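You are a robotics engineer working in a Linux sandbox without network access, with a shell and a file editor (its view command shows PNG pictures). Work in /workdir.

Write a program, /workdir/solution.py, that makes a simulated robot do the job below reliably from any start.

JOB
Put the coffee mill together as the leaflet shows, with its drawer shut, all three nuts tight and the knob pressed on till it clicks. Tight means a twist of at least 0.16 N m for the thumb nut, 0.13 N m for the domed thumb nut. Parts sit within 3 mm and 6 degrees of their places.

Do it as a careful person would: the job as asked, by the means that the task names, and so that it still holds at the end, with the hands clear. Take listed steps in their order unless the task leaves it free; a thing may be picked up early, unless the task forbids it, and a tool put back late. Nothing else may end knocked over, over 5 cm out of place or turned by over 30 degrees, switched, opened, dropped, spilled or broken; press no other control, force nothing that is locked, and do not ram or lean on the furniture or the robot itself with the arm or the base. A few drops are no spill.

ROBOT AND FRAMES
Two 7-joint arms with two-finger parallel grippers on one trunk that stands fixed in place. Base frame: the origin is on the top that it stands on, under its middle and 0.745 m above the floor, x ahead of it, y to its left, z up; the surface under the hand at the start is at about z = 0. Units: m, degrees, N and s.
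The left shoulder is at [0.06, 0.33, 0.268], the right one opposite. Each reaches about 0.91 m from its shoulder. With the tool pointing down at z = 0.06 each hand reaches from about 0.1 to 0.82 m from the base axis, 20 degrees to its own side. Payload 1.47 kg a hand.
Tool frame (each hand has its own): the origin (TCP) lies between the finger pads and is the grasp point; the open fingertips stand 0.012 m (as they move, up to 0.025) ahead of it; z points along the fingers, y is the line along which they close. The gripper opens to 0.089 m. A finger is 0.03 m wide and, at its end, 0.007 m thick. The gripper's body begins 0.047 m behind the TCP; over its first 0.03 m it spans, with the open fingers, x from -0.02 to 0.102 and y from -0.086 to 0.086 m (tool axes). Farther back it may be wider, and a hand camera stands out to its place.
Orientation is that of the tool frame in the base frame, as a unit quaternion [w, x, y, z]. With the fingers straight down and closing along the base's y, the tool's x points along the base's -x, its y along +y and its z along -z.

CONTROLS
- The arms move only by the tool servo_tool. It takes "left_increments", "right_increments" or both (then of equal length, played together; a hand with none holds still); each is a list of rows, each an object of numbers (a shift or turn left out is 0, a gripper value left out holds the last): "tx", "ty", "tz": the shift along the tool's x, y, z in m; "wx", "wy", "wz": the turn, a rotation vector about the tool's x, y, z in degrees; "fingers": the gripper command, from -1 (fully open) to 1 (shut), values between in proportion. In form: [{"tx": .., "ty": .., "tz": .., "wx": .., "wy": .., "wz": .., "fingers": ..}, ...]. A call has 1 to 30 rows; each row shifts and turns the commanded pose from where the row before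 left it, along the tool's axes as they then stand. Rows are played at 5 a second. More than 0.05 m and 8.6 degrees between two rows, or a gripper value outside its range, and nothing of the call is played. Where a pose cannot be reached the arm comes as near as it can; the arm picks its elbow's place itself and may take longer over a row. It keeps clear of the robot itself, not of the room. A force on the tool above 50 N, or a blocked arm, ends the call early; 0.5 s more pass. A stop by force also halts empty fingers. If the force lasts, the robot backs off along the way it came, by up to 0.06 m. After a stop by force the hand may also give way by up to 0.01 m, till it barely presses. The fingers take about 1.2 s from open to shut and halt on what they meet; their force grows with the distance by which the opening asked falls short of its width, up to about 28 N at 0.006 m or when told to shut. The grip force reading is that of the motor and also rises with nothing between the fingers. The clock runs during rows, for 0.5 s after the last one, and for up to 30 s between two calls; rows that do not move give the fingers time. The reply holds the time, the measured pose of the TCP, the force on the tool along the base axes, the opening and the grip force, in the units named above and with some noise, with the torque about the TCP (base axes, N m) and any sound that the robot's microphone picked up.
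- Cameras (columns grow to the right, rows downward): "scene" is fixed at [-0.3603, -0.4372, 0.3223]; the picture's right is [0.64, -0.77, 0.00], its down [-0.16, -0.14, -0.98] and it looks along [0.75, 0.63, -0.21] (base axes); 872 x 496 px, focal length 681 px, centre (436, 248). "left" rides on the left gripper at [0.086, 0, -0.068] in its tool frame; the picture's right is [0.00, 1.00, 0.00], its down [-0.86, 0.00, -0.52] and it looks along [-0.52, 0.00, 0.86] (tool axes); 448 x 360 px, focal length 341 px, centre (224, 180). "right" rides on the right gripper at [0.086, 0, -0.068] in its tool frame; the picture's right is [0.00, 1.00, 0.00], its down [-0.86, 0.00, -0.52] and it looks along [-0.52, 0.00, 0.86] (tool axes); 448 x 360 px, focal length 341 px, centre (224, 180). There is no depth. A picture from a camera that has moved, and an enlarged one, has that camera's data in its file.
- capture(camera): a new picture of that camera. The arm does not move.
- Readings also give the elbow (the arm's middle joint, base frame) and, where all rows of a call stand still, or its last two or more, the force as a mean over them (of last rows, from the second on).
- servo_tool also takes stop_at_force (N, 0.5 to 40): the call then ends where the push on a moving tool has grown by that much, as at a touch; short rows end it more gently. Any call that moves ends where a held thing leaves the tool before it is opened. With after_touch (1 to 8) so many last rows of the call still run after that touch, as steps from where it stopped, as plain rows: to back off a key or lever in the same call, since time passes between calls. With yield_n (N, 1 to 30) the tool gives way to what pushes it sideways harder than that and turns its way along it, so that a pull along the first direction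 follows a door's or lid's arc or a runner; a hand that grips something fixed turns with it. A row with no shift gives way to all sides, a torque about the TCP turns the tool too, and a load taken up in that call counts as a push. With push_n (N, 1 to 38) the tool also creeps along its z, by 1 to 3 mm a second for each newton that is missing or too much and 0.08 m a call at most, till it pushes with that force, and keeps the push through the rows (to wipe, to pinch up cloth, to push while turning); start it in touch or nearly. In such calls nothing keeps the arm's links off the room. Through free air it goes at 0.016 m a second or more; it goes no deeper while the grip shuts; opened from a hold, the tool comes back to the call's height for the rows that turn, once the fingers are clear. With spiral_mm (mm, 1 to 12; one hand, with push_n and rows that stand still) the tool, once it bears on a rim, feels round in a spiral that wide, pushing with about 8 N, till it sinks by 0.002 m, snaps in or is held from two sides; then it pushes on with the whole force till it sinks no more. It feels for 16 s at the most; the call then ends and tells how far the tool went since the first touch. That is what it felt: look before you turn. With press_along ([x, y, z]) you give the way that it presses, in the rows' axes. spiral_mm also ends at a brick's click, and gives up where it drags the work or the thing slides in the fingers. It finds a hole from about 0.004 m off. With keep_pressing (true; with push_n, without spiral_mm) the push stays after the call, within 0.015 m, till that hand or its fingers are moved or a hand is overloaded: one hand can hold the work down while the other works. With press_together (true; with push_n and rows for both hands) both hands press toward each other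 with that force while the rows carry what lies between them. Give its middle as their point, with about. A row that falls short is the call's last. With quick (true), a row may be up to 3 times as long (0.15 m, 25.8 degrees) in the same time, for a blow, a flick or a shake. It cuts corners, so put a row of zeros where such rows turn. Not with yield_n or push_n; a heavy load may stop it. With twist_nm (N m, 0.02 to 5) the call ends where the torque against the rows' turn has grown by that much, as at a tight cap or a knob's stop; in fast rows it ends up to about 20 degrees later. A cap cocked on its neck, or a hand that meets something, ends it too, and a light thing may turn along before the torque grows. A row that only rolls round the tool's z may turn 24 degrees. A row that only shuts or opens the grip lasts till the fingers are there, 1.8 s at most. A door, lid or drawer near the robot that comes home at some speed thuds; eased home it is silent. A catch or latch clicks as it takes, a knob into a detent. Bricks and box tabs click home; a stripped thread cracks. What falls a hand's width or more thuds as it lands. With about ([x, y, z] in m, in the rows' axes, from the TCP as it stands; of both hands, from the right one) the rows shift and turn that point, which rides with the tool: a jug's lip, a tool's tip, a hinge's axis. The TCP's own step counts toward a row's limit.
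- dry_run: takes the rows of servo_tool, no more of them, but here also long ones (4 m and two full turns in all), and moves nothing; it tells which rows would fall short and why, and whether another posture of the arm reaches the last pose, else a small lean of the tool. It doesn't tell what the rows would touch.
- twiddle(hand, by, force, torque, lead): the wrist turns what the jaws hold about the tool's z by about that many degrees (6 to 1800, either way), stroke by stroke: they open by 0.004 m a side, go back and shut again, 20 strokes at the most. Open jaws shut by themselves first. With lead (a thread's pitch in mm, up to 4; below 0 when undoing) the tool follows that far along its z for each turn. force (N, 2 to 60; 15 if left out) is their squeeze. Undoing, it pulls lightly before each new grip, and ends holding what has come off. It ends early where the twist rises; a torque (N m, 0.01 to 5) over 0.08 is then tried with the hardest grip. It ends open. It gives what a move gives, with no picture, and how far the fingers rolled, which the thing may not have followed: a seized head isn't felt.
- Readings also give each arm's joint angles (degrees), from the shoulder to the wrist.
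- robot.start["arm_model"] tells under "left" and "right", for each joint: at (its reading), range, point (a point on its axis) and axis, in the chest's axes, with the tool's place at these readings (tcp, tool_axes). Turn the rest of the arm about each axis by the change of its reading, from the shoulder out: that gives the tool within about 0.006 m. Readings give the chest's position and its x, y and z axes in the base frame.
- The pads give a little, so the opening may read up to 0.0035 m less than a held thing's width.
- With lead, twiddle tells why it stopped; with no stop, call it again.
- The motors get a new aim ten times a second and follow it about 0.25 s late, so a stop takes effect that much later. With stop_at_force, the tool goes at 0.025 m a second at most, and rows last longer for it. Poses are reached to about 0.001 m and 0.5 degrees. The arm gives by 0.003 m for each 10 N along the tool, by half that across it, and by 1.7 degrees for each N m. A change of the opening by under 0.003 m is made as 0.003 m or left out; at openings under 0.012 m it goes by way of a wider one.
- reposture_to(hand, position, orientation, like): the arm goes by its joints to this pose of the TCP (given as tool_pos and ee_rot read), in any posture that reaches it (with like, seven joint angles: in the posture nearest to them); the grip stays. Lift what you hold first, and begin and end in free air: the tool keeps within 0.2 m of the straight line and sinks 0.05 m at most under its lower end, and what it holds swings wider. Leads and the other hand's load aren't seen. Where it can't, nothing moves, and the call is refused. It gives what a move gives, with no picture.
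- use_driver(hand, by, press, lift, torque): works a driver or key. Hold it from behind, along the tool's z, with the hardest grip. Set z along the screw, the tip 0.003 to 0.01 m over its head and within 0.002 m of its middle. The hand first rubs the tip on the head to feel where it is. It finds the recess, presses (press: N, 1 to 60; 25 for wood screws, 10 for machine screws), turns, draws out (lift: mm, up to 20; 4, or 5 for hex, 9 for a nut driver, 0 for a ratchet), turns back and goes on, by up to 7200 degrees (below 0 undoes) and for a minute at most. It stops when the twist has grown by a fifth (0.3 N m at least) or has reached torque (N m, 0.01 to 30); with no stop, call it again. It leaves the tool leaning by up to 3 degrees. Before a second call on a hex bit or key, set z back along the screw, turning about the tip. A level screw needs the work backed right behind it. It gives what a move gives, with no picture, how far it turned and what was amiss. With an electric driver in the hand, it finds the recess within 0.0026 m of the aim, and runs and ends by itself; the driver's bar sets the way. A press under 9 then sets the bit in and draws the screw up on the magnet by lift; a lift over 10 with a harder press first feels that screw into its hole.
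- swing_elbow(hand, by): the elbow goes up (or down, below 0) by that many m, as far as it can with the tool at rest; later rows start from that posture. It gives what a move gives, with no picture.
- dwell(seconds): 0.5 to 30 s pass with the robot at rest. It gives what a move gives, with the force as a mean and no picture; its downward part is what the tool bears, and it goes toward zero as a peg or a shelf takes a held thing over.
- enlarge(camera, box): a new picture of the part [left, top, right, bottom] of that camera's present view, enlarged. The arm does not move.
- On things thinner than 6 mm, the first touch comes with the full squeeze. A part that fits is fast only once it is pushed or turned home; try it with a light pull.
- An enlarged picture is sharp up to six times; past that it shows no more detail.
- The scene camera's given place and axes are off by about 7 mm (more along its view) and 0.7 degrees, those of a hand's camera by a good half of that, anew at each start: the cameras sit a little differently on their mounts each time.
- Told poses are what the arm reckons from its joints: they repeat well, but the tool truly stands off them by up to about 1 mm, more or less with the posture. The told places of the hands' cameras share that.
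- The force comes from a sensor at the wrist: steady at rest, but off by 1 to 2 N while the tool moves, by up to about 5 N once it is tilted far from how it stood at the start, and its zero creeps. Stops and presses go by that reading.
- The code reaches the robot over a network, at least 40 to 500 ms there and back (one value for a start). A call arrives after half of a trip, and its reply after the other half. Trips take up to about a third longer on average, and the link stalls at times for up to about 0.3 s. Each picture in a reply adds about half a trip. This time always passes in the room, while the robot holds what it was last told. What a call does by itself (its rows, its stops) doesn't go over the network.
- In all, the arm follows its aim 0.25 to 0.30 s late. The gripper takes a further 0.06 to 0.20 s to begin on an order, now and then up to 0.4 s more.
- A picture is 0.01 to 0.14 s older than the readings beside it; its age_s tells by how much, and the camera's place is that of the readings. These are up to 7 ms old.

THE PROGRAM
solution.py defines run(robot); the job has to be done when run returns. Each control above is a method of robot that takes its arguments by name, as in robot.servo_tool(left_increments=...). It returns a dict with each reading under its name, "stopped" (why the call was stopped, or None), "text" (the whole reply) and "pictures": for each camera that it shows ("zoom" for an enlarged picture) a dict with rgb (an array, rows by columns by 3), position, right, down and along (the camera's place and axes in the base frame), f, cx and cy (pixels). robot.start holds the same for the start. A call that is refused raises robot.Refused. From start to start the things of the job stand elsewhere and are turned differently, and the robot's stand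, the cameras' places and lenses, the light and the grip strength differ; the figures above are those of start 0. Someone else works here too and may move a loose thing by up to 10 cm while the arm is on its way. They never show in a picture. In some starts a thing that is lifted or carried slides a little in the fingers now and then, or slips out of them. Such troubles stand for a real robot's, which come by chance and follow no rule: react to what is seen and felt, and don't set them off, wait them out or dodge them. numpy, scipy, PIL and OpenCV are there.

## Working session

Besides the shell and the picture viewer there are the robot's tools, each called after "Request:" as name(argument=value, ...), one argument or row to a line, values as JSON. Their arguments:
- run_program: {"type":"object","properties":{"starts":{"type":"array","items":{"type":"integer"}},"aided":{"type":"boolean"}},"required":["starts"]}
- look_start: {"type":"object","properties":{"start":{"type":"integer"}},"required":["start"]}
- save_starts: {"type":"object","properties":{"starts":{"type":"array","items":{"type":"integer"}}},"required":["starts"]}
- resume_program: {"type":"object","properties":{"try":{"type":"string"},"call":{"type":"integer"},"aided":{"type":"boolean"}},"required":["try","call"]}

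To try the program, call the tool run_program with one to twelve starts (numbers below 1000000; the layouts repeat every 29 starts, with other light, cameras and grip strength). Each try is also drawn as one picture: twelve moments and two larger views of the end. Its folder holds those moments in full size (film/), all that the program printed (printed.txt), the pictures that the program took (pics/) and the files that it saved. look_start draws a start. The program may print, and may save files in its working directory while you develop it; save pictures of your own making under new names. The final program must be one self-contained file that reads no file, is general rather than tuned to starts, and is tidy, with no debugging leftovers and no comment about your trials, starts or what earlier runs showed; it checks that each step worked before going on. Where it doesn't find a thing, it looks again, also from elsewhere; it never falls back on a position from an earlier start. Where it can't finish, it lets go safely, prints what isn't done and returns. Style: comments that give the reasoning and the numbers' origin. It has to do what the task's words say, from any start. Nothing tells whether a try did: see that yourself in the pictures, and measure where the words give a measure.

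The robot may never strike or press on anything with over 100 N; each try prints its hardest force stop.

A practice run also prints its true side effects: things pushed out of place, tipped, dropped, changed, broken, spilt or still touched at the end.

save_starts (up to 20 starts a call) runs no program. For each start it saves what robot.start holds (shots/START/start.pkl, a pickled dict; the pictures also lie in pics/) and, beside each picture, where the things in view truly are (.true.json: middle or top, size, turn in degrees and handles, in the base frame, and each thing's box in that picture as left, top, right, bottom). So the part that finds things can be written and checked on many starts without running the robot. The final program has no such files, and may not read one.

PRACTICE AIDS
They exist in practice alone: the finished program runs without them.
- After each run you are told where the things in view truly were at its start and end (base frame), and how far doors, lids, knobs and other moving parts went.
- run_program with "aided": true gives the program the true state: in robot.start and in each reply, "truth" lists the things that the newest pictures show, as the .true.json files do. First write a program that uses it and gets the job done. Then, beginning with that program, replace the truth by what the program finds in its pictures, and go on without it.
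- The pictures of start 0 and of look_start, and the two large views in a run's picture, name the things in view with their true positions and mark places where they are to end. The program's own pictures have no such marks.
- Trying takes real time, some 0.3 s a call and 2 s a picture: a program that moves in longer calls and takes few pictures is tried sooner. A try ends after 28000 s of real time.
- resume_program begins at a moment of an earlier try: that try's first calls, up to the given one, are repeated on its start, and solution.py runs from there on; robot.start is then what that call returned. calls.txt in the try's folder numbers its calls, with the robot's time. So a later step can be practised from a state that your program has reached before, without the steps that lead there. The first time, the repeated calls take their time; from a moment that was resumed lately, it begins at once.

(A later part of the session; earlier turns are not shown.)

```bash
cd /workdir; cat runs/033_start70/printed.txt | cut -c1-200 | head -80; grep -E '^#(29[0-9]|30[0-9]|31[0-2]) ' runs/033_start70/log.txt | cut -c1-700
```

```text
#45 refused [[ -24.2  -38.2   -0.4  133.6   -0.    84.5 -134.5]
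 [  78.6    1.1    0.   116.5    0.1   62.3  -71.5]] 
#49 refused [[ -20.5  -38.3   -3.   133.6   -1.6   84.4 -132.7]
 [  78.6    0.8    0.   115.8    0.1   63.4  -71.5]] 
#53 refused [[  -4.5  -39.8  -13.9  133.5   -8.7   85.3 -124.6]
 [  78.6   -0.5    0.   111.4    0.1   69.1  -71.5]] 
#71 mount right [-0.7  1.2 -0.6] [-0.1 -0.1  0. ] [292.3 192.4   0. ] 0.74 
#80 mount left [-0.7  2.8 -1.1] [0.1 0.1 0.2] [292.6 193.2   0. ] 0.74 
#86 candidate drawer [200. 512.] (0, 0) 0.64 
#93 candidate hopper [372. 448.] (0, 0) 0.86 
#100 candidate bridge bar [328. -28.] (0, 0) 0.83 
#106 candidate spindle [428. 344.] (0, 0) 0.71 
#113 candidate crank [212. -52.] (0, 0) 0.69 
#120 candidate half lid [480. -16.] (0, 0) 0.73 
#125 candidate half lid [396.  32.] (0, 0) 0.76 
#131 candidate burr ring [280. 408.] (0, 0) 0.8 
#138 candidate knob [116. -96.] (0, 180) 0.68 
#149 candidate notched wheel [268.  76.] (0, 180) 0.85 
#156 candidate domed nut [148. -56.] (0, 180) 0.8 
#163 candidate thumb nut [292.  12.] (0, 180) 0.83 
#168 candidate thumb nut [372. -48.] (0, 180) 0.92 
drawer ([166.0, 489.0, 29.0], 1); spindle ([429.0, 339.0, 65.0], 0); burr ring ([280.0, 409.0, 23.0], 0); hopper ([372.0, 443.0, 30.0], 0); bridge bar ([329.0, -30.0, 22.0], 2); thumb nut ([289.0, 13.
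=== saved found at call 169  t=238.6 cpu=41
real 276 MB 402
#169 setting down [157.6 583.    0. ] 0.0 None 
#169 plan drawer left 0.4 tilt 14 grip [28.3  0.  30.3] 14 
#183 before pick 0.64 [-0.6 -0.7  0.8] 0.0 [v1]
#188 gripped False 56.1 56 [-0.2 -0.4  0. ] 
#189 in hand 0.81 [ 0.2 -0.1 -0.2] [ 0.2 -0.1  0.1] [v2]
#201 fed True [ 0.8  0.6 -0. ] 
#208 set down drawer 0.19 [-19.    5.4  -0.3] 0 [v3]
#218 candidate drawer [164. 584.] (0, 0) 0.62 
#218 to seat drawer 5.8 tilt 30 
#218 plan drawer left 5.8 tilt 30 grip [27.8  0.  46.1] 14 
#227 before pick 0.62 [ 0.4 -0.2  0.4] 0.0 [v4]
#235 gripped False 56.1 56 [ 0.3 -0.5  0.3] 
#236 in hand 0.73 [-1.  -0.3 -0.7] [ 0.7 -2.1  0.4] [v5]
#243 in hand 0.66 [-0.2 -0.  -0.2] [-0.1 -1.1 -0.1] [v6]
#255 case 0.1 [0. 0. 0.] 0.0 [v7]
#267 watched 0.66 [ 1.4  0.4 -0.2] [-0.1 -0.2  0.2] [v8]
#268 in hand 0.65 [-1.5 -0.6 -0.4] [-0.1 -0.3 -0.2] [v9]
#268 case 0.69 [-2.1  1.3  0.8] 0.1 [v10]
#268 base case 0.62 [-0.1 -0.3 -0.2] -0.0 [-0.1 -0.3 -0.2] [v11]
#275 plinth [ 0.2  0.6 -0.6] [ 0.1 -0.2 -0.3] 
#280 slid [-0.1  0.   1. ] [ 0.2 -0.4 -1. ] 
#289 pushed left [ 0.5  0.2 -0.1] [ 0.  -0.4 -0.7] 
#302 refused [[  67.8   11.7    1.9  111.1   15.7   51.1  -69.4]
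 [  75.2    9.2    0.   113.3    0.1   57.6 -154.7]] 
#307 case 0.77 [ 1.8 -1.2 -0.3] -0.12 [v12]
#307 inspect drawer [0.69, 0.69] [-1.   0.3 -0.2] 0.0 [('case', [285, 193, 71], -87.0), ('drawer', [263, 192, 32], -87.0)] [v13]
=== saved s0 at call 308  t=460.5 cpu=90
real 581 MB 402
#308 to seat spindle 0.0 tilt 0 
#308 plan spindle left 0.0 tilt 0 grip [-0.   0.  81.8] 14 
Trying again, as the right arm didn't get there (None).
#310 to seat spindle 0.0 tilt 0 
#310 plan spindle left 0.0 tilt 0 grip [-0.   0.  81.8] 14 
Trying again, as the right arm didn't get there (None).
#312 to seat spindle 0.0 tilt 0 
#312 plan spindle left 0.0 tilt 0 grip [-0.   0.  81.8] 14 
Trying again, as the right arm didn't get there (None).
#314 setting down [178.1 606.5  15.5] 90.0 0.02 
#314 plan spindle left 3.0 tilt 45 grip [-17.2   0.   85.7] 14 
Trying again, as the right arm didn't get there (None).
#316 setting down [178.1 606.5  15.5] 90.0 0.02 
#316 plan spindle left 3.0 tilt 45 grip [-17.2   0.   85.7] 14 
Trying again, as the right arm didn't get there (None).
#318 setting down [178.1 606.5  15.5] 90.0 0.02 
#318 plan spindle left 3.0 tilt 45 grip [-17.2   0.   85.7] 14 
Trying again, as the right arm didn't get there (None).
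#320 setting down [178.1 606.5  15.5] 90.0 0.02 
#320 plan spindle left 3.0 tilt 45 grip [-17.2   0.   85.7] 14 
Trying again, as the right arm didn't get there (None).
ABORT setbacks
real 619 cpu 102
#290 servo_tool {'left_increments': '3 rows'} stopped=None | t: 439.0 | left_tool_pos: [0.1819, 0.183, 0.0487] | left_ee_rot: [-0.005, -0.025, 0.984, 0.177] | left_wrist_force: [0.5, -0.4, -0.3] | left_mean force: [0.22, -0.3, -0.43] | left_wrist_torque: [0.07, 0.07, 0.03] | left_gripper_width: 0.0 | left_gripper_force: 22.8 | left_joint angles: [64.0, -19.0, -5.6, 168.6, -14.7, 49.5, -106.6] | left_elbow: [0.0439, 0.3729, 0.562] | right_tool_pos: [0.3202, -0.4495, 0.33] | right_ee_rot: [0.0, 0.575, 0.818, 0.0] | right_wrist_force: [-0.4, 0.7, 0.2] | right_mean force: [-0.37, 0.76, 0.24] | right_wrist_torque: [-0.11, -0.05, -0.01] | right_gripper_width: 0.0888 | right_gripper_force: 0.0 | ri
#291 servo_tool {'left_increments': '4 rows'} stopped=None | t: 440.4 | left_tool_pos: [0.1719, 0.1834, 0.1185] | left_ee_rot: [-0.005, -0.025, 0.984, 0.177] | left_wrist_force: [0.1, -0.1, -0.5] | left_mean force: [-0.17, 0.19, 0.13] | left_wrist_torque: [0.04, 0.03, 0.01] | left_gripper_width: 0.0 | left_gripper_force: 23.0 | left_joint angles: [65.9, -34.3, -3.7, 165.0, -10.8, 68.5, -108.2] | left_elbow: [0.0131, 0.443, 0.5399] | right_tool_pos: [0.3202, -0.4494, 0.33] | right_ee_rot: [0.0, 0.574, 0.819, 0.0] | right_wrist_force: [-0.4, 0.7, 0.2] | right_mean force: [-0.37, 0.7, 0.23] | right_wrist_torque: [-0.12, -0.03, -0.01] | right_gripper_width: 0.0888 | right_gripper_force: 0.0 | ri
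#292 servo_tool {'left_increments': '1 rows'} stopped=None | t: 442.5 | left_tool_pos: [0.1719, 0.1834, 0.1184] | left_ee_rot: [-0.005, -0.025, 0.984, 0.177] | left_wrist_force: [0.2, -0.1, -0.4] | left_mean force: [0.16, -0.15, -0.49] | left_wrist_torque: [0.04, 0.04, 0.02] | left_gripper_width: 0.0888 | left_gripper_force: 0.0 | left_joint angles: [65.9, -34.3, -3.7, 165.0, -10.8, 68.5, -108.2] | left_elbow: [0.0131, 0.442, 0.54] | right_tool_pos: [0.3202, -0.4495, 0.33] | right_ee_rot: [0.0, 0.575, 0.818, 0.0] | right_wrist_force: [-0.3, 0.6, 0.2] | right_mean force: [-0.39, 0.67, 0.23] | right_wrist_torque: [-0.09, -0.03, -0.01] | right_gripper_width: 0.0888 | right_gripper_force: 0.1 | 
#293 servo_tool {'left_increments': '5 rows'} stopped=None | t: 444.1 | left_tool_pos: [0.1716, 0.1833, 0.1997] | left_ee_rot: [-0.005, -0.025, 0.984, 0.176] | left_wrist_force: [0.0, -0.3, -0.8] | left_mean force: [-0.01, -0.07, 0.0] | left_wrist_torque: [0.09, 0.0, 0.01] | left_gripper_width: 0.0888 | left_gripper_force: 0.0 | left_joint angles: [66.1, -42.0, -2.6, 155.4, -9.3, 85.7, -110.3] | left_elbow: [-0.0008, 0.4749, 0.5209] | right_tool_pos: [0.3202, -0.4495, 0.3301] | right_ee_rot: [0.0, 0.575, 0.818, 0.0] | right_wrist_force: [-0.4, 0.6, 0.2] | right_mean force: [-0.41, 0.65, 0.25] | right_wrist_torque: [-0.09, -0.05, -0.01] | right_gripper_width: 0.0888 | right_gripper_force: 0.1
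#294 reposture_to {'hand': 'left', 'position': [0.3197237566203177, 0.4498724980032824, 0.32991303633575053], 'like': [-24.782303359045994, -37.840769060948325, -0.0007180629063161543, 133.20667318500566, 0.004447311870671387, 84.6071510627603, -134.77575782761264], 'orientation': [9.325876667826458e-05, -0.573576434869571, 0.8191520398455687, -1.679163995678808e-05]} stopped=None | t: 446.9 | left_tool_pos: [0.3195, 0.45, 0.3304] | left_ee_rot: [0.002, -0.574, 0.819, -0.001] | left_wrist_force: [0.2, -0.2, -0.7] | left_wrist_torque: [0.03, 0.03, 0.01] | left_gripper_width: 0.0888 | left_gripper_force: 0.1 | left_joint angles: [-24.9, -38.1, 0.1, 133.4, 0.1, 84.4, -134.7] | left_elbow: [-0.0
#295 reposture_to {'hand': 'right', 'position': [0.21276367598183157, 0.1948051999346174, 0.20000231496419268], 'like': [69.49105763284531, 11.092614529876144, 0.09995057441201957, 110.38748642249843, 15.478298069447746, 52.39345793600449, -68.94361030219603], 'orientation': [-0.11139901658115468, 0.4217512092865698, 0.8983190486792024, 0.05233606166077455]} stopped=None | t: 450.4 | left_tool_pos: [0.3195, 0.4497, 0.3302] | left_ee_rot: [0.002, -0.574, 0.819, 0.0] | left_wrist_force: [0.0, -0.3, -0.6] | left_wrist_torque: [0.05, 0.01, 0.01] | left_gripper_width: 0.0888 | left_gripper_force: 0.0 | left_joint angles: [-24.9, -38.1, 0.1, 133.4, 0.0, 84.4, -134.7] | left_elbow: [-0.066, 0.2708,
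#296 dry_run {'right_increments': '1 rows'} stopped=None | every row is in reach
#297 servo_tool {'right_increments': '3 rows'} stopped=None | t: 452.5 | left_tool_pos: [0.3196, 0.4496, 0.3302] | left_ee_rot: [0.002, -0.574, 0.819, 0.0] | left_wrist_force: [0.2, -0.4, -0.5] | left_mean force: [0.17, -0.26, -0.64] | left_wrist_torque: [0.05, 0.03, 0.01] | left_gripper_width: 0.0888 | left_gripper_force: 0.0 | left_joint angles: [-24.9, -38.1, 0.1, 133.4, 0.0, 84.4, -134.7] | left_elbow: [-0.066, 0.2708, 0.5311] | right_tool_pos: [0.2131, 0.1946, 0.191] | right_ee_rot: [-0.115, 0.421, 0.898, 0.051] | right_wrist_force: [-0.5, 0.2, 0.4] | right_mean force: [-0.36, 0.25, 0.33] | right_wrist_torque: [-0.05, -0.05, -0.01] | right_gripper_width: 0.0888 | right_gripper_force: 0.
#298 enlarge {'camera': 'right', 'box': [84, 65, 369, 294]} stopped=None | 1.57 times; it has an f, cx and cy of its own
#299 enlarge {'camera': 'right', 'box': [8, 2, 446, 355]} stopped=None | 1.02 times; it has an f, cx and cy of its own
#300 reposture_to {'hand': 'right', 'position': [0.18911986438595577, 0.15794745722667503, 0.1833557264537474], 'like': [75.15635124838698, 9.204816658299391, 0.00041914245257161447, 113.26866269429986, 0.07001394388427248, 57.64523726756699, -154.68072887361598], 'orientation': [-0.001065687893559165, -0.42101008023969494, 0.9070552138598638, -0.0004643872477040444]} REFUSED it found no way there; nothing moved
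#301 reposture_to {'hand': 'right', 'position': [0.19817559698060147, 0.17626036818504695, 0.18590056764967386], 'like': [71.4281756241935, 10.452408329149694, 0.9502095712262858, 112.18433134714994, 7.885006971942136, 54.4226186337835, -112.04036443680799], 'orientation': [-0.04630331362078434, 0.00029123416223406903, 0.9979631793122524, 0.04387950623445042]} stopped=None | t: 454.6 | left_tool_pos: [0.3195, 0.4496, 0.3302] | left_ee_rot: [0.002, -0.574, 0.819, 0.0] | left_wrist_force: [0.2, -0.3, -0.5] | left_wrist_torque: [0.05, 0.03, 0.01] | left_gripper_width: 0.0888 | left_gripper_force: 0.0 | left_joint angles: [-24.9, -38.1, 0.1, 133.4, 0.0, 84.4, -134.7] | left_elbow: [-0.066, 0.270
#302 reposture_to {'hand': 'right', 'position': [0.18911986438595577, 0.15794745722667503, 0.1833557264537474], 'like': [75.15635124838698, 9.204816658299391, 0.00041914245257161447, 113.26866269429986, 0.07001394388427248, 57.64523726756699, -154.68072887361598], 'orientation': [-0.001065687893559165, -0.42101008023969494, 0.9070552138598638, -0.0004643872477040444]} REFUSED it found no way there; nothing moved
#303 servo_tool {'right_increments': '9 rows'} stopped=None | t: 455.8 | left_tool_pos: [0.3195, 0.4496, 0.3302] | left_ee_rot: [0.002, -0.574, 0.819, -0.001] | left_wrist_force: [0.2, -0.3, -0.6] | left_wrist_torque: [0.04, 0.03, 0.01] | left_gripper_width: 0.0888 | left_gripper_force: 0.1 | left_joint angles: [-24.9, -38.1, 0.1, 133.4, 0.0, 84.4, -134.7] | left_elbow: [-0.066, 0.2708, 0.5311] | right_tool_pos: [0.2005, 0.1781, 0.1895] | right_ee_rot: [-0.058, 0.056, 0.996, 0.045] | right_wrist_force: [-0.6, 0.4, 0.3] | right_wrist_torque: [-0.06, -0.07, 0.0] | right_gripper_width: 0.0888 | right_gripper_force: 0.1 | right_joint angles: [70.6, 10.6, 1.2, 111.4, 9.1, 55.1, -106.8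] | right_el
#304 servo_tool {'right_increments': '5 rows'} stopped=None | t: 457.4 | left_tool_pos: [0.3195, 0.4496, 0.3302] | left_ee_rot: [0.002, -0.574, 0.819, 0.0] | left_wrist_force: [0.2, -0.3, -0.7] | left_mean force: [0.13, -0.26, -0.58] | left_wrist_torque: [0.05, 0.02, 0.01] | left_gripper_width: 0.0888 | left_gripper_force: 0.0 | left_joint angles: [-24.9, -38.1, 0.1, 133.4, 0.0, 84.4, -134.7] | left_elbow: [-0.066, 0.2708, 0.5311] | right_tool_pos: [0.2003, 0.1782, 0.1895] | right_ee_rot: [-0.058, 0.056, 0.996, 0.045] | right_wrist_force: [-0.6, 0.3, 0.2] | right_mean force: [-0.56, 0.32, 0.26] | right_wrist_torque: [-0.04, -0.06, 0.0] | right_gripper_width: 0.0888 | right_gripper_force: 0.0
#305 reposture_to {'hand': 'right', 'position': [0.20244049820575458, 0.17376466858586198, 0.14921142937779466], 'like': [74.19202666732505, 15.000800155892676, 0.000601435937074636, 111.46587857008274, 0.07050757240638757, 53.65889486948017, -155.64931010849605], 'orientation': [-0.0010993111527863462, -0.4210105626108147, 0.9070549286153611, -0.0005041425360565297]} stopped=None | t: 459.1 | left_tool_pos: [0.3195, 0.4496, 0.3302] | left_ee_rot: [0.002, -0.574, 0.819, 0.0] | left_wrist_force: [0.1, -0.3, -0.5] | left_wrist_torque: [0.04, 0.02, 0.01] | left_gripper_width: 0.0888 | left_gripper_force: 0.1 | left_joint angles: [-24.9, -38.1, 0.1, 133.4, 0.0, 84.4, -134.7] | left_elbow: [-0.06
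#306 enlarge {'camera': 'right', 'box': [55, 41, 396, 315]} stopped=None | 1.31 times; it has an f, cx and cy of its own
#307 enlarge {'camera': 'right', 'box': [0, 0, 448, 360]} stopped=None | 1.00 times; it has an f, cx and cy of its own
#308 servo_tool {'right_increments': '1 rows'} stopped=None | t: 460.5 | left_tool_pos: [0.3195, 0.4496, 0.3302] | left_ee_rot: [0.002, -0.574, 0.819, 0.0] | left_wrist_force: [0.3, -0.1, -0.4] | left_mean force: [0.14, -0.25, -0.52] | left_wrist_torque: [0.02, 0.04, 0.01] | left_gripper_width: 0.0888 | left_gripper_force: 0.0 | left_joint angles: [-24.9, -38.1, 0.1, 133.4, 0.0, 84.4, -134.7] | left_elbow: [-0.066, 0.2708, 0.5311] | right_tool_pos: [0.2026, 0.1743, 0.1494] | right_ee_rot: [-0.001, -0.421, 0.907, -0.002] | right_wrist_force: [-0.4, 0.6, 0.1] | right_mean force: [-0.45, 0.55, 0.17] | right_wrist_torque: [-0.08, -0.05, 0.0] | right_gripper_width: 0.0888 | right_gripper_force: 0
#309 servo_tool {'right_increments': '4 rows'} stopped=None | t: 461.8 | left_tool_pos: [0.3195, 0.4496, 0.3302] | left_ee_rot: [0.002, -0.574, 0.819, 0.0] | left_wrist_force: [0.1, -0.2, -0.5] | left_wrist_torque: [0.03, 0.02, 0.0] | left_gripper_width: 0.0888 | left_gripper_force: 0.0 | left_joint angles: [-24.9, -38.1, 0.1, 133.4, 0.0, 84.4, -134.7] | left_elbow: [-0.066, 0.2708, 0.5311] | right_tool_pos: [0.2027, 0.1739, 0.1665] | right_ee_rot: [-0.002, -0.421, 0.907, -0.001] | right_wrist_force: [-0.5, 0.4, 0.2] | right_wrist_torque: [-0.06, -0.06, 0.0] | right_gripper_width: 0.0888 | right_gripper_force: 0.2 | right_joint angles: [70.7, 13.8, 3.7, 110.2, -1.0, 56.2, -155.0] | right_elb
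#310 servo_tool {'right_increments': '5 rows'} stopped=None | t: 463.4 | left_tool_pos: [0.3195, 0.4496, 0.3302] | left_ee_rot: [0.002, -0.574, 0.819, 0.0] | left_wrist_force: [0.2, -0.2, -0.4] | left_mean force: [0.2, -0.21, -0.52] | left_wrist_torque: [0.03, 0.03, 0.0] | left_gripper_width: 0.0888 | left_gripper_force: 0.0 | left_joint angles: [-24.9, -38.1, 0.1, 133.4, 0.0, 84.4, -134.7] | left_elbow: [-0.066, 0.2708, 0.5311] | right_tool_pos: [0.2028, 0.1734, 0.1671] | right_ee_rot: [-0.001, -0.421, 0.907, 0.0] | right_wrist_force: [-0.4, 0.5, 0.2] | right_mean force: [-0.37, 0.54, 0.12] | right_wrist_torque: [-0.08, -0.05, -0.02] | right_gripper_width: 0.0888 | right_gripper_force: 0.1 
#311 servo_tool {'right_increments': '3 rows'} stopped=None | t: 464.8 | left_tool_pos: [0.3196, 0.4496, 0.3302] | left_ee_rot: [0.002, -0.574, 0.819, 0.0] | left_wrist_force: [0.2, -0.2, -0.5] | left_wrist_torque: [0.03, 0.03, 0.01] | left_gripper_width: 0.0888 | left_gripper_force: 0.0 | left_joint angles: [-24.9, -38.1, 0.1, 133.4, 0.0, 84.4, -134.7] | left_elbow: [-0.066, 0.2708, 0.5311] | right_tool_pos: [0.2028, 0.1734, 0.1671] | right_ee_rot: [-0.001, -0.421, 0.907, 0.0] | right_wrist_force: [-0.4, 0.5, 0.1] | right_wrist_torque: [-0.08, -0.04, -0.02] | right_gripper_width: 0.0888 | right_gripper_force: 0.1 | right_joint angles: [70.7, 13.7, 3.7, 110.2, -1.0, 56.3, -155.0] | right_elb
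#312 servo_tool {'right_increments': '5 rows'} stopped=None | t: 466.4 | left_tool_pos: [0.3195, 0.4496, 0.3302] | left_ee_rot: [0.002, -0.574, 0.819, 0.0] | left_wrist_force: [0.2, -0.2, -0.5] | left_mean force: [0.24, -0.17, -0.57] | left_wrist_torque: [0.03, 0.03, 0.01] | left_gripper_width: 0.0888 | left_gripper_force: 0.0 | left_joint angles: [-24.9, -38.1, 0.1, 133.4, 0.0, 84.4, -134.7] | left_elbow: [-0.066, 0.2708, 0.5311] | right_tool_pos: [0.2028, 0.1734, 0.1671] | right_ee_rot: [-0.001, -0.421, 0.907, 0.0] | right_wrist_force: [-0.3, 0.5, 0.1] | right_mean force: [-0.4, 0.53, 0.05] | right_wrist_torque: [-0.08, -0.03, -0.02] | right_gripper_width: 0.0888 | right_gripper_force: 0.0
```

```bash
cd /workdir; cat src/d_hand.py
```

```text
# ---------------------------------------------------------------------------------------------
# One arm: moving, feeling, gripping and looking.
# ---------------------------------------------------------------------------------------------
DOWN = turn(Y, 180)  # fingers straight down, camera toward the robot
CRUISING = 200.0     # an empty hand at this height clears the mill and all else that may have been moved


class Setback(Exception):
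    """A step didn't go as meant.  It is tried again from a fresh look."""


class Obstructed(Setback):
    """Something is where nothing was known to be."""

    def __init__(self, point):
        super().__init__("a hand met something on its way down")
        self.point = point


class Lost(Setback):
    """A search of the whole table was in vain."""


def raised(tool, height):
    return shift(z=max(0.0, height - tool[2, 3])) @ tool


def twist_of(tool):
    """How far the tool is turned round the vertical, apart from its lean."""
    return heading((turn(swing(tool[:3, 2], -Z)) @ tool @ DOWN)[:2, 0])


def camera_pose(target, distance, bearing, pitch):
    """The tool pose from which its camera looks at `target` along that bearing and down by `pitch`."""
    camera = turn(Z, bearing) @ turn(Y, pitch) @ turn(Y, 90) @ turn(Z, 90) @ shift(z=-distance)
    return shift(target) @ camera @ inv(CAMERA)


def rows_along(poses):
    rows = []
    for a, b in zip(poses, poses[1:]):
        step = inv(a) @ b
        rows.append(dict(zip(("tx", "ty", "tz", "wx", "wy", "wz"), map(float, (*step[:3, 3] / 1000, *rotvec(step))))))
    return rows


def apart(a, b):
    """How far two poses are from each other, in mm and in degrees."""
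    return float(norm(a[:3, 3] - b[:3, 3])), float(norm(rotvec(a @ inv(b))))


def between(a, b, step):
    """Poses from a to b, at most `step` mm and 8 degrees apart."""
    far, by = b[:3, 3] - a[:3, 3], rotvec(b @ inv(a))
    count = int(max(norm(far) / step, norm(by) / 8)) + 2
    return [shift(t * far) @ spun(a, a[:3, 3], t * by) for t in np.linspace(0, 1, count)]


class Joints:
    """The arm's model."""

    def __init__(self, model, chest):
        self.at, self.axes, self.limits = (np.array(model[key], float) for key in ("at", "axis", "range"))
        self.points = 1000 * np.add(model["point"], chest)
        self.tool = shift(1000 * np.add(model["tcp"], chest))
        self.tool[:3, :3] = Rotation.from_matrix(np.transpose(model["tool_axes"])).as_matrix()

    def chain(self, angles):
        """The tool's pose, and each joint's point and axis."""
        moved, points, axes = np.eye(4), [], []
        for point, axis, by in zip(self.points, self.axes, angles - self.at):
            points.append(apply(moved, point))
            axes.append(moved[:3, :3] @ axis)
            moved = moved @ spun(np.eye(4), point, axis * by)
        return moved @ self.tool, np.array(points), np.array(axes)

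    def forward(self, angles):
        return self.chain(angles)[0]

    def bones(self, angles):
        """Points along the middle of the arm, which is about 100 mm thick."""
        tool, points, _ = self.chain(angles)
        corners = [*points[1:5], points[6], apply(tool, -120 * Z)]
        return np.vstack([np.linspace(a, b, int(norm(b - a) / 30) + 2) for a, b in zip(corners, corners[1:])])

    def solve(self, goal, angles):
        """Joint angles for that pose near the given ones, or None.  The upper arm's twist is changed last."""
        ease = np.array([1, 1, 0.2, 1, 1, 1, 1.0])
        for _ in range(40):
            tool, points, axes = self.chain(angles)
            error = np.r_[(goal - tool)[:3, 3] / 5, rotvec(goal @ inv(tool))]
            if norm(error) < 0.2:
                return angles
            # How the tool shifts (in units of 5 mm) and turns per degree of each joint.
            rates = np.vstack([np.radians(np.cross(axes, tool[:3, 3] - points)).T / 5, axes.T])
            step = ease * np.linalg.lstsq(np.vstack([rates * ease, 0.05 * np.eye(7)]), np.r_[error, np.zeros(7)])[0]
            angles = np.clip(angles + step / max(1, norm(step) / 25), *(self.limits + [4, -4]).T)
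        return None


class Hand:
    WRIST = (0, 0, -247)  # where the forearm comes to the tool's axis

    def __init__(self, robot, name, readings):
        self.robot, self.name, self.readings = robot, name, readings
        self.side = 1 if name == "left" else -1
        self.joints = Joints(robot.start["arm_model"][name], robot.start["chest position"])
        self.shoulder = self.joints.points[0]
        self.parking = shift(320, 450 * self.side, 330) @ turn(Z, 70 * self.side) @ DOWN
        self.mount, self.wood = np.eye(4), None
        self.error = np.zeros(3), np.zeros(3)  # the shift and the turn that the tool's readings lack
        self.part, self.hold = None, None  # what it holds, and that part's pose in the tool frame
        self.gripped = 0.0                 # the opening at which it took that part
        self.last_seen = (0.0, None)       # the belief and the pose that its camera last gave for it
        self.doubt = False                 # whether only the other hand's camera can tell how it is held
        self.heard = ""                    # the sounds during its moves

    def call(self, control, **arguments):
        reply = getattr(self.robot, control)(**arguments)
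        self.readings.update(reply)
        self.heard += reply["text"].partition("heard:")[2].split("\n")[0]
        if self.part:
            self.part.pose = self.pose @ self.hold
            if self.opening < 0.5 * self.gripped:
                self.lose_grip()
        return reply

    def lose_grip(self):
        part, self.part = self.part, None
        part.lose()
        raise Setback(f"the {part.name} slipped out of the fingers")

    def read(self, what):
        return np.array(self.readings[f"{self.name}_{what}"], float)

    @property
    def reckoned(self):
        pose = shift(self.read("tool_pos") * 1000)
        pose[:3, :3] = Rotation.from_quat(np.roll(self.read("ee_rot"), -1)).as_matrix()
        return pose

    @property
    def pose(self):
        pose = self.reckoned
        return shift(self.error[0]) @ spun(pose, pose[:3, 3], self.error[1])

    @property
    def opening(self):
        return float(np.clip(self.read("gripper_width") * 1000, 0, FULL_OPEN))

    def points(self):
        """Points on the hand and on what it holds, in the tool frame."""
        load = [apply(self.hold, self.part.shape.skin[:700])] if self.part else []
        return np.vstack([hull(round(self.opening)), *load])

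    def solids(self):
        return [(PALM, self.pose), *fingers(self.pose, self.opening)]

    def bearing_to(self, tool):
        return heading(apply(tool, self.WRIST) - self.shoulder)

    def roll(self, tool):
        """About where the last joint stands for this pose.  It ends where the camera faces the shoulder."""
        return wrap(twist_of(tool) - self.bearing_to(tool) - 180)

    def stretch(self, tool):
        return norm(apply(tool, self.WRIST) - self.shoulder)

    def clear_of_robot(self, bones):
        """The robot won't bring an arm's middle line nearer than this to its mast, or to the other arm's base."""
        mast, base = (norm(bones[:, :2] - axis, axis=1).min() for axis in (0, self.shoulder[:2] * [1, -1]))
        return mast > 115 and base > 210

    def strain(self, tool):
        """How awkward a pose is.  The elbow is fully bent at a stretch of 166 mm and straight near 710."""
        stretch, tilt = self.stretch(tool), angle(tool[:3, 2], -Z)
        roll, out = abs(self.roll(tool)), norm(apply(tool, self.WRIST)[:2] - self.shoulder[:2])
        if not 205 < stretch < 690 or tilt > 82 or roll > 168 or out < 150:
            return np.inf
        if not self.clear_of_robot(apply(tool, [self.WRIST, -120 * Z])):
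            return np.inf
        over = np.array([(265 - stretch) / 35, (stretch - 600) / 40, (roll - 110) / 30, tilt / 40])
        return float((np.maximum(over, 0) ** 2).sum())

    def plain_posture(self, tool):
        """Joint angles for the pose with the elbow on top, from where all joints have room both ways."""
        for forearm in (0, 70, -70):
            guess = [-self.side * self.bearing_to(tool), 0, 0, 110, forearm, 80, self.side * self.roll(tool)]
            angles = self.joints.solve(tool, np.array(guess, float))
            if angles is not None and abs(angles[2]) < 50:
                return angles if self.clear_of_robot(self.joints.bones(angles)) else None
        return None

    def keeps_off(self, angles, solids):
        """Whether there are such joint angles, and the arm above the hand then clears the table and the solids."""
        solids = [solid for solid in solids if solid[0] not in (FOOT, ARM_BASE)]
        return angles is not None and gap(self.joints.bones(angles)[:-4], solids, 65) > 62

    def fits(self, tool, solids):
        return self.keeps_off(self.plain_posture(tool), solids)

    def keeps_from(self, tool, bones):
        """Whether the arm, with its tool at that pose, leaves room for another whose middle line is given."""
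        angles = self.plain_posture(tool) if self.strain(tool) < np.inf else None
        return angles is not None and KDTree(bones).query(self.joints.bones(angles))[0].min() > 155

    def reposture(self, angles):
        goal = self.joints.forward(angles)
        try:
            reply = self.call("reposture_to", hand=self.name, position=(goal[:3, 3] / 1000).tolist(), like=angles.tolist(),
                              orientation=np.roll(Rotation.from_matrix(goal[:3, :3]).as_quat(), 1).tolist())
        except self.robot.Refused:
            # A wide swing strays farther from the straight line than is allowed, while its halves don't.
            now = self.read("joint angles")
            return norm(angles - now) > 80 and self.reposture((now + angles) / 2) and self.reposture(angles)
        if reply["stopped"]:
            self.wait(1.0)
            raise Setback(f"the {self.name} arm didn't get there ({reply['stopped']})")
        return True

    def reaches(self, *goals):
        rows = rows_along([self.pose, *goals])
        return "fall short" not in self.robot.dry_run(**{f"{self.name}_increments": rows})["text"]

    def servo(self, rows, **options):
        for first in range(0, len(rows), 30):
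            reply = self.call("servo_tool", **{f"{self.name}_increments": rows[first:first + 30]}, **options)
            if reply["stopped"]:
                break
        return reply

    def wait(self, seconds):
        return self.servo([{}] * round(5 * seconds))

    def move(self, goal, step=40.0, within=12.0):
        """Goes straight to the goal, with two still rows at the end for the arm to catch up."""
        reply = self.servo(rows_along(between(self.pose, goal, step)) + [{}, {}])
        if reply["stopped"] or apart(self.pose, goal)[0] > within:
            self.wait(1.0)  # if the stop was for a slip, the fingers shut meanwhile
            raise Setback(f"the {self.name} arm didn't get there ({reply['stopped']})")

    def align(self, goal, within=0.3):
        """A move ends up to 1 mm off, but the readings tell by how much, so that is made up for.

        If something is in the way, each try would only press harder.
        """
        at_rest = self.read("wrist_force")
        for _ in range(4):
            far, turned = apart(self.pose, goal)
            if far < within and turned < 0.4 or norm(self.read("wrist_force") - at_rest) > 3:
                break
            if self.servo(rows_along(between(self.pose, goal, 5.0)) + [{}, {}], stop_at_force=7.0)["stopped"]:
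                break

    def feel(self, goal, force=5.0, step=4.0):
        """Goes toward the goal till something is in the way.  Tells whether it was."""
        return bool(self.servo(rows_along(between(self.pose, goal, step)), stop_at_force=force)["stopped"])

    def open_to(self, opening):
        self.servo([{"fingers": float(np.clip(1 - 2 * opening / FULL_OPEN, -1, 1))}])

    def look(self, target=None, radius=None):
        """A picture from where the hand is: the whole view, or enlarged to `radius` round `target`."""
        if target is None:
            told = self.robot.capture(camera=self.name)["pictures"][self.name]
        else:
            wide = self.robot.start["pictures"][self.name]
            size = np.array(wide["rgb"].shape[1::-1])
            p = apply(inv(self.pose @ CAMERA @ self.mount), target)
            # Enlarging gains nothing beyond six times.
            half = np.clip(wide["f"] * radius / p[2] / size[1], 1 / 12, 1 / 2) * size
            centre = np.clip(p[:2] / p[2] * wide["f"] + (wide["cx"], wide["cy"]), half, size - half)
            corners = [int(round(c)) for c in (*(centre - half), *(centre + half))]
            told = self.robot.enlarge(camera=self.name, box=corners)["pictures"]["zoom"]
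        # The tool's readings and the camera's place differ by up to 2 mm with the posture.  Things are
        # located from the camera's place, so the tool's pose is taken from it too.
        tool = told_pose(told) @ inv(CAMERA)
        self.error = (tool - self.reckoned)[:3, 3], rotvec(tool @ inv(self.reckoned))
        load = [(self.part.shape, tool @ self.hold)] if self.part else []
        return Picture(told, tool, self.mount, fingers(tool, self.opening) + load, self.wood)
```

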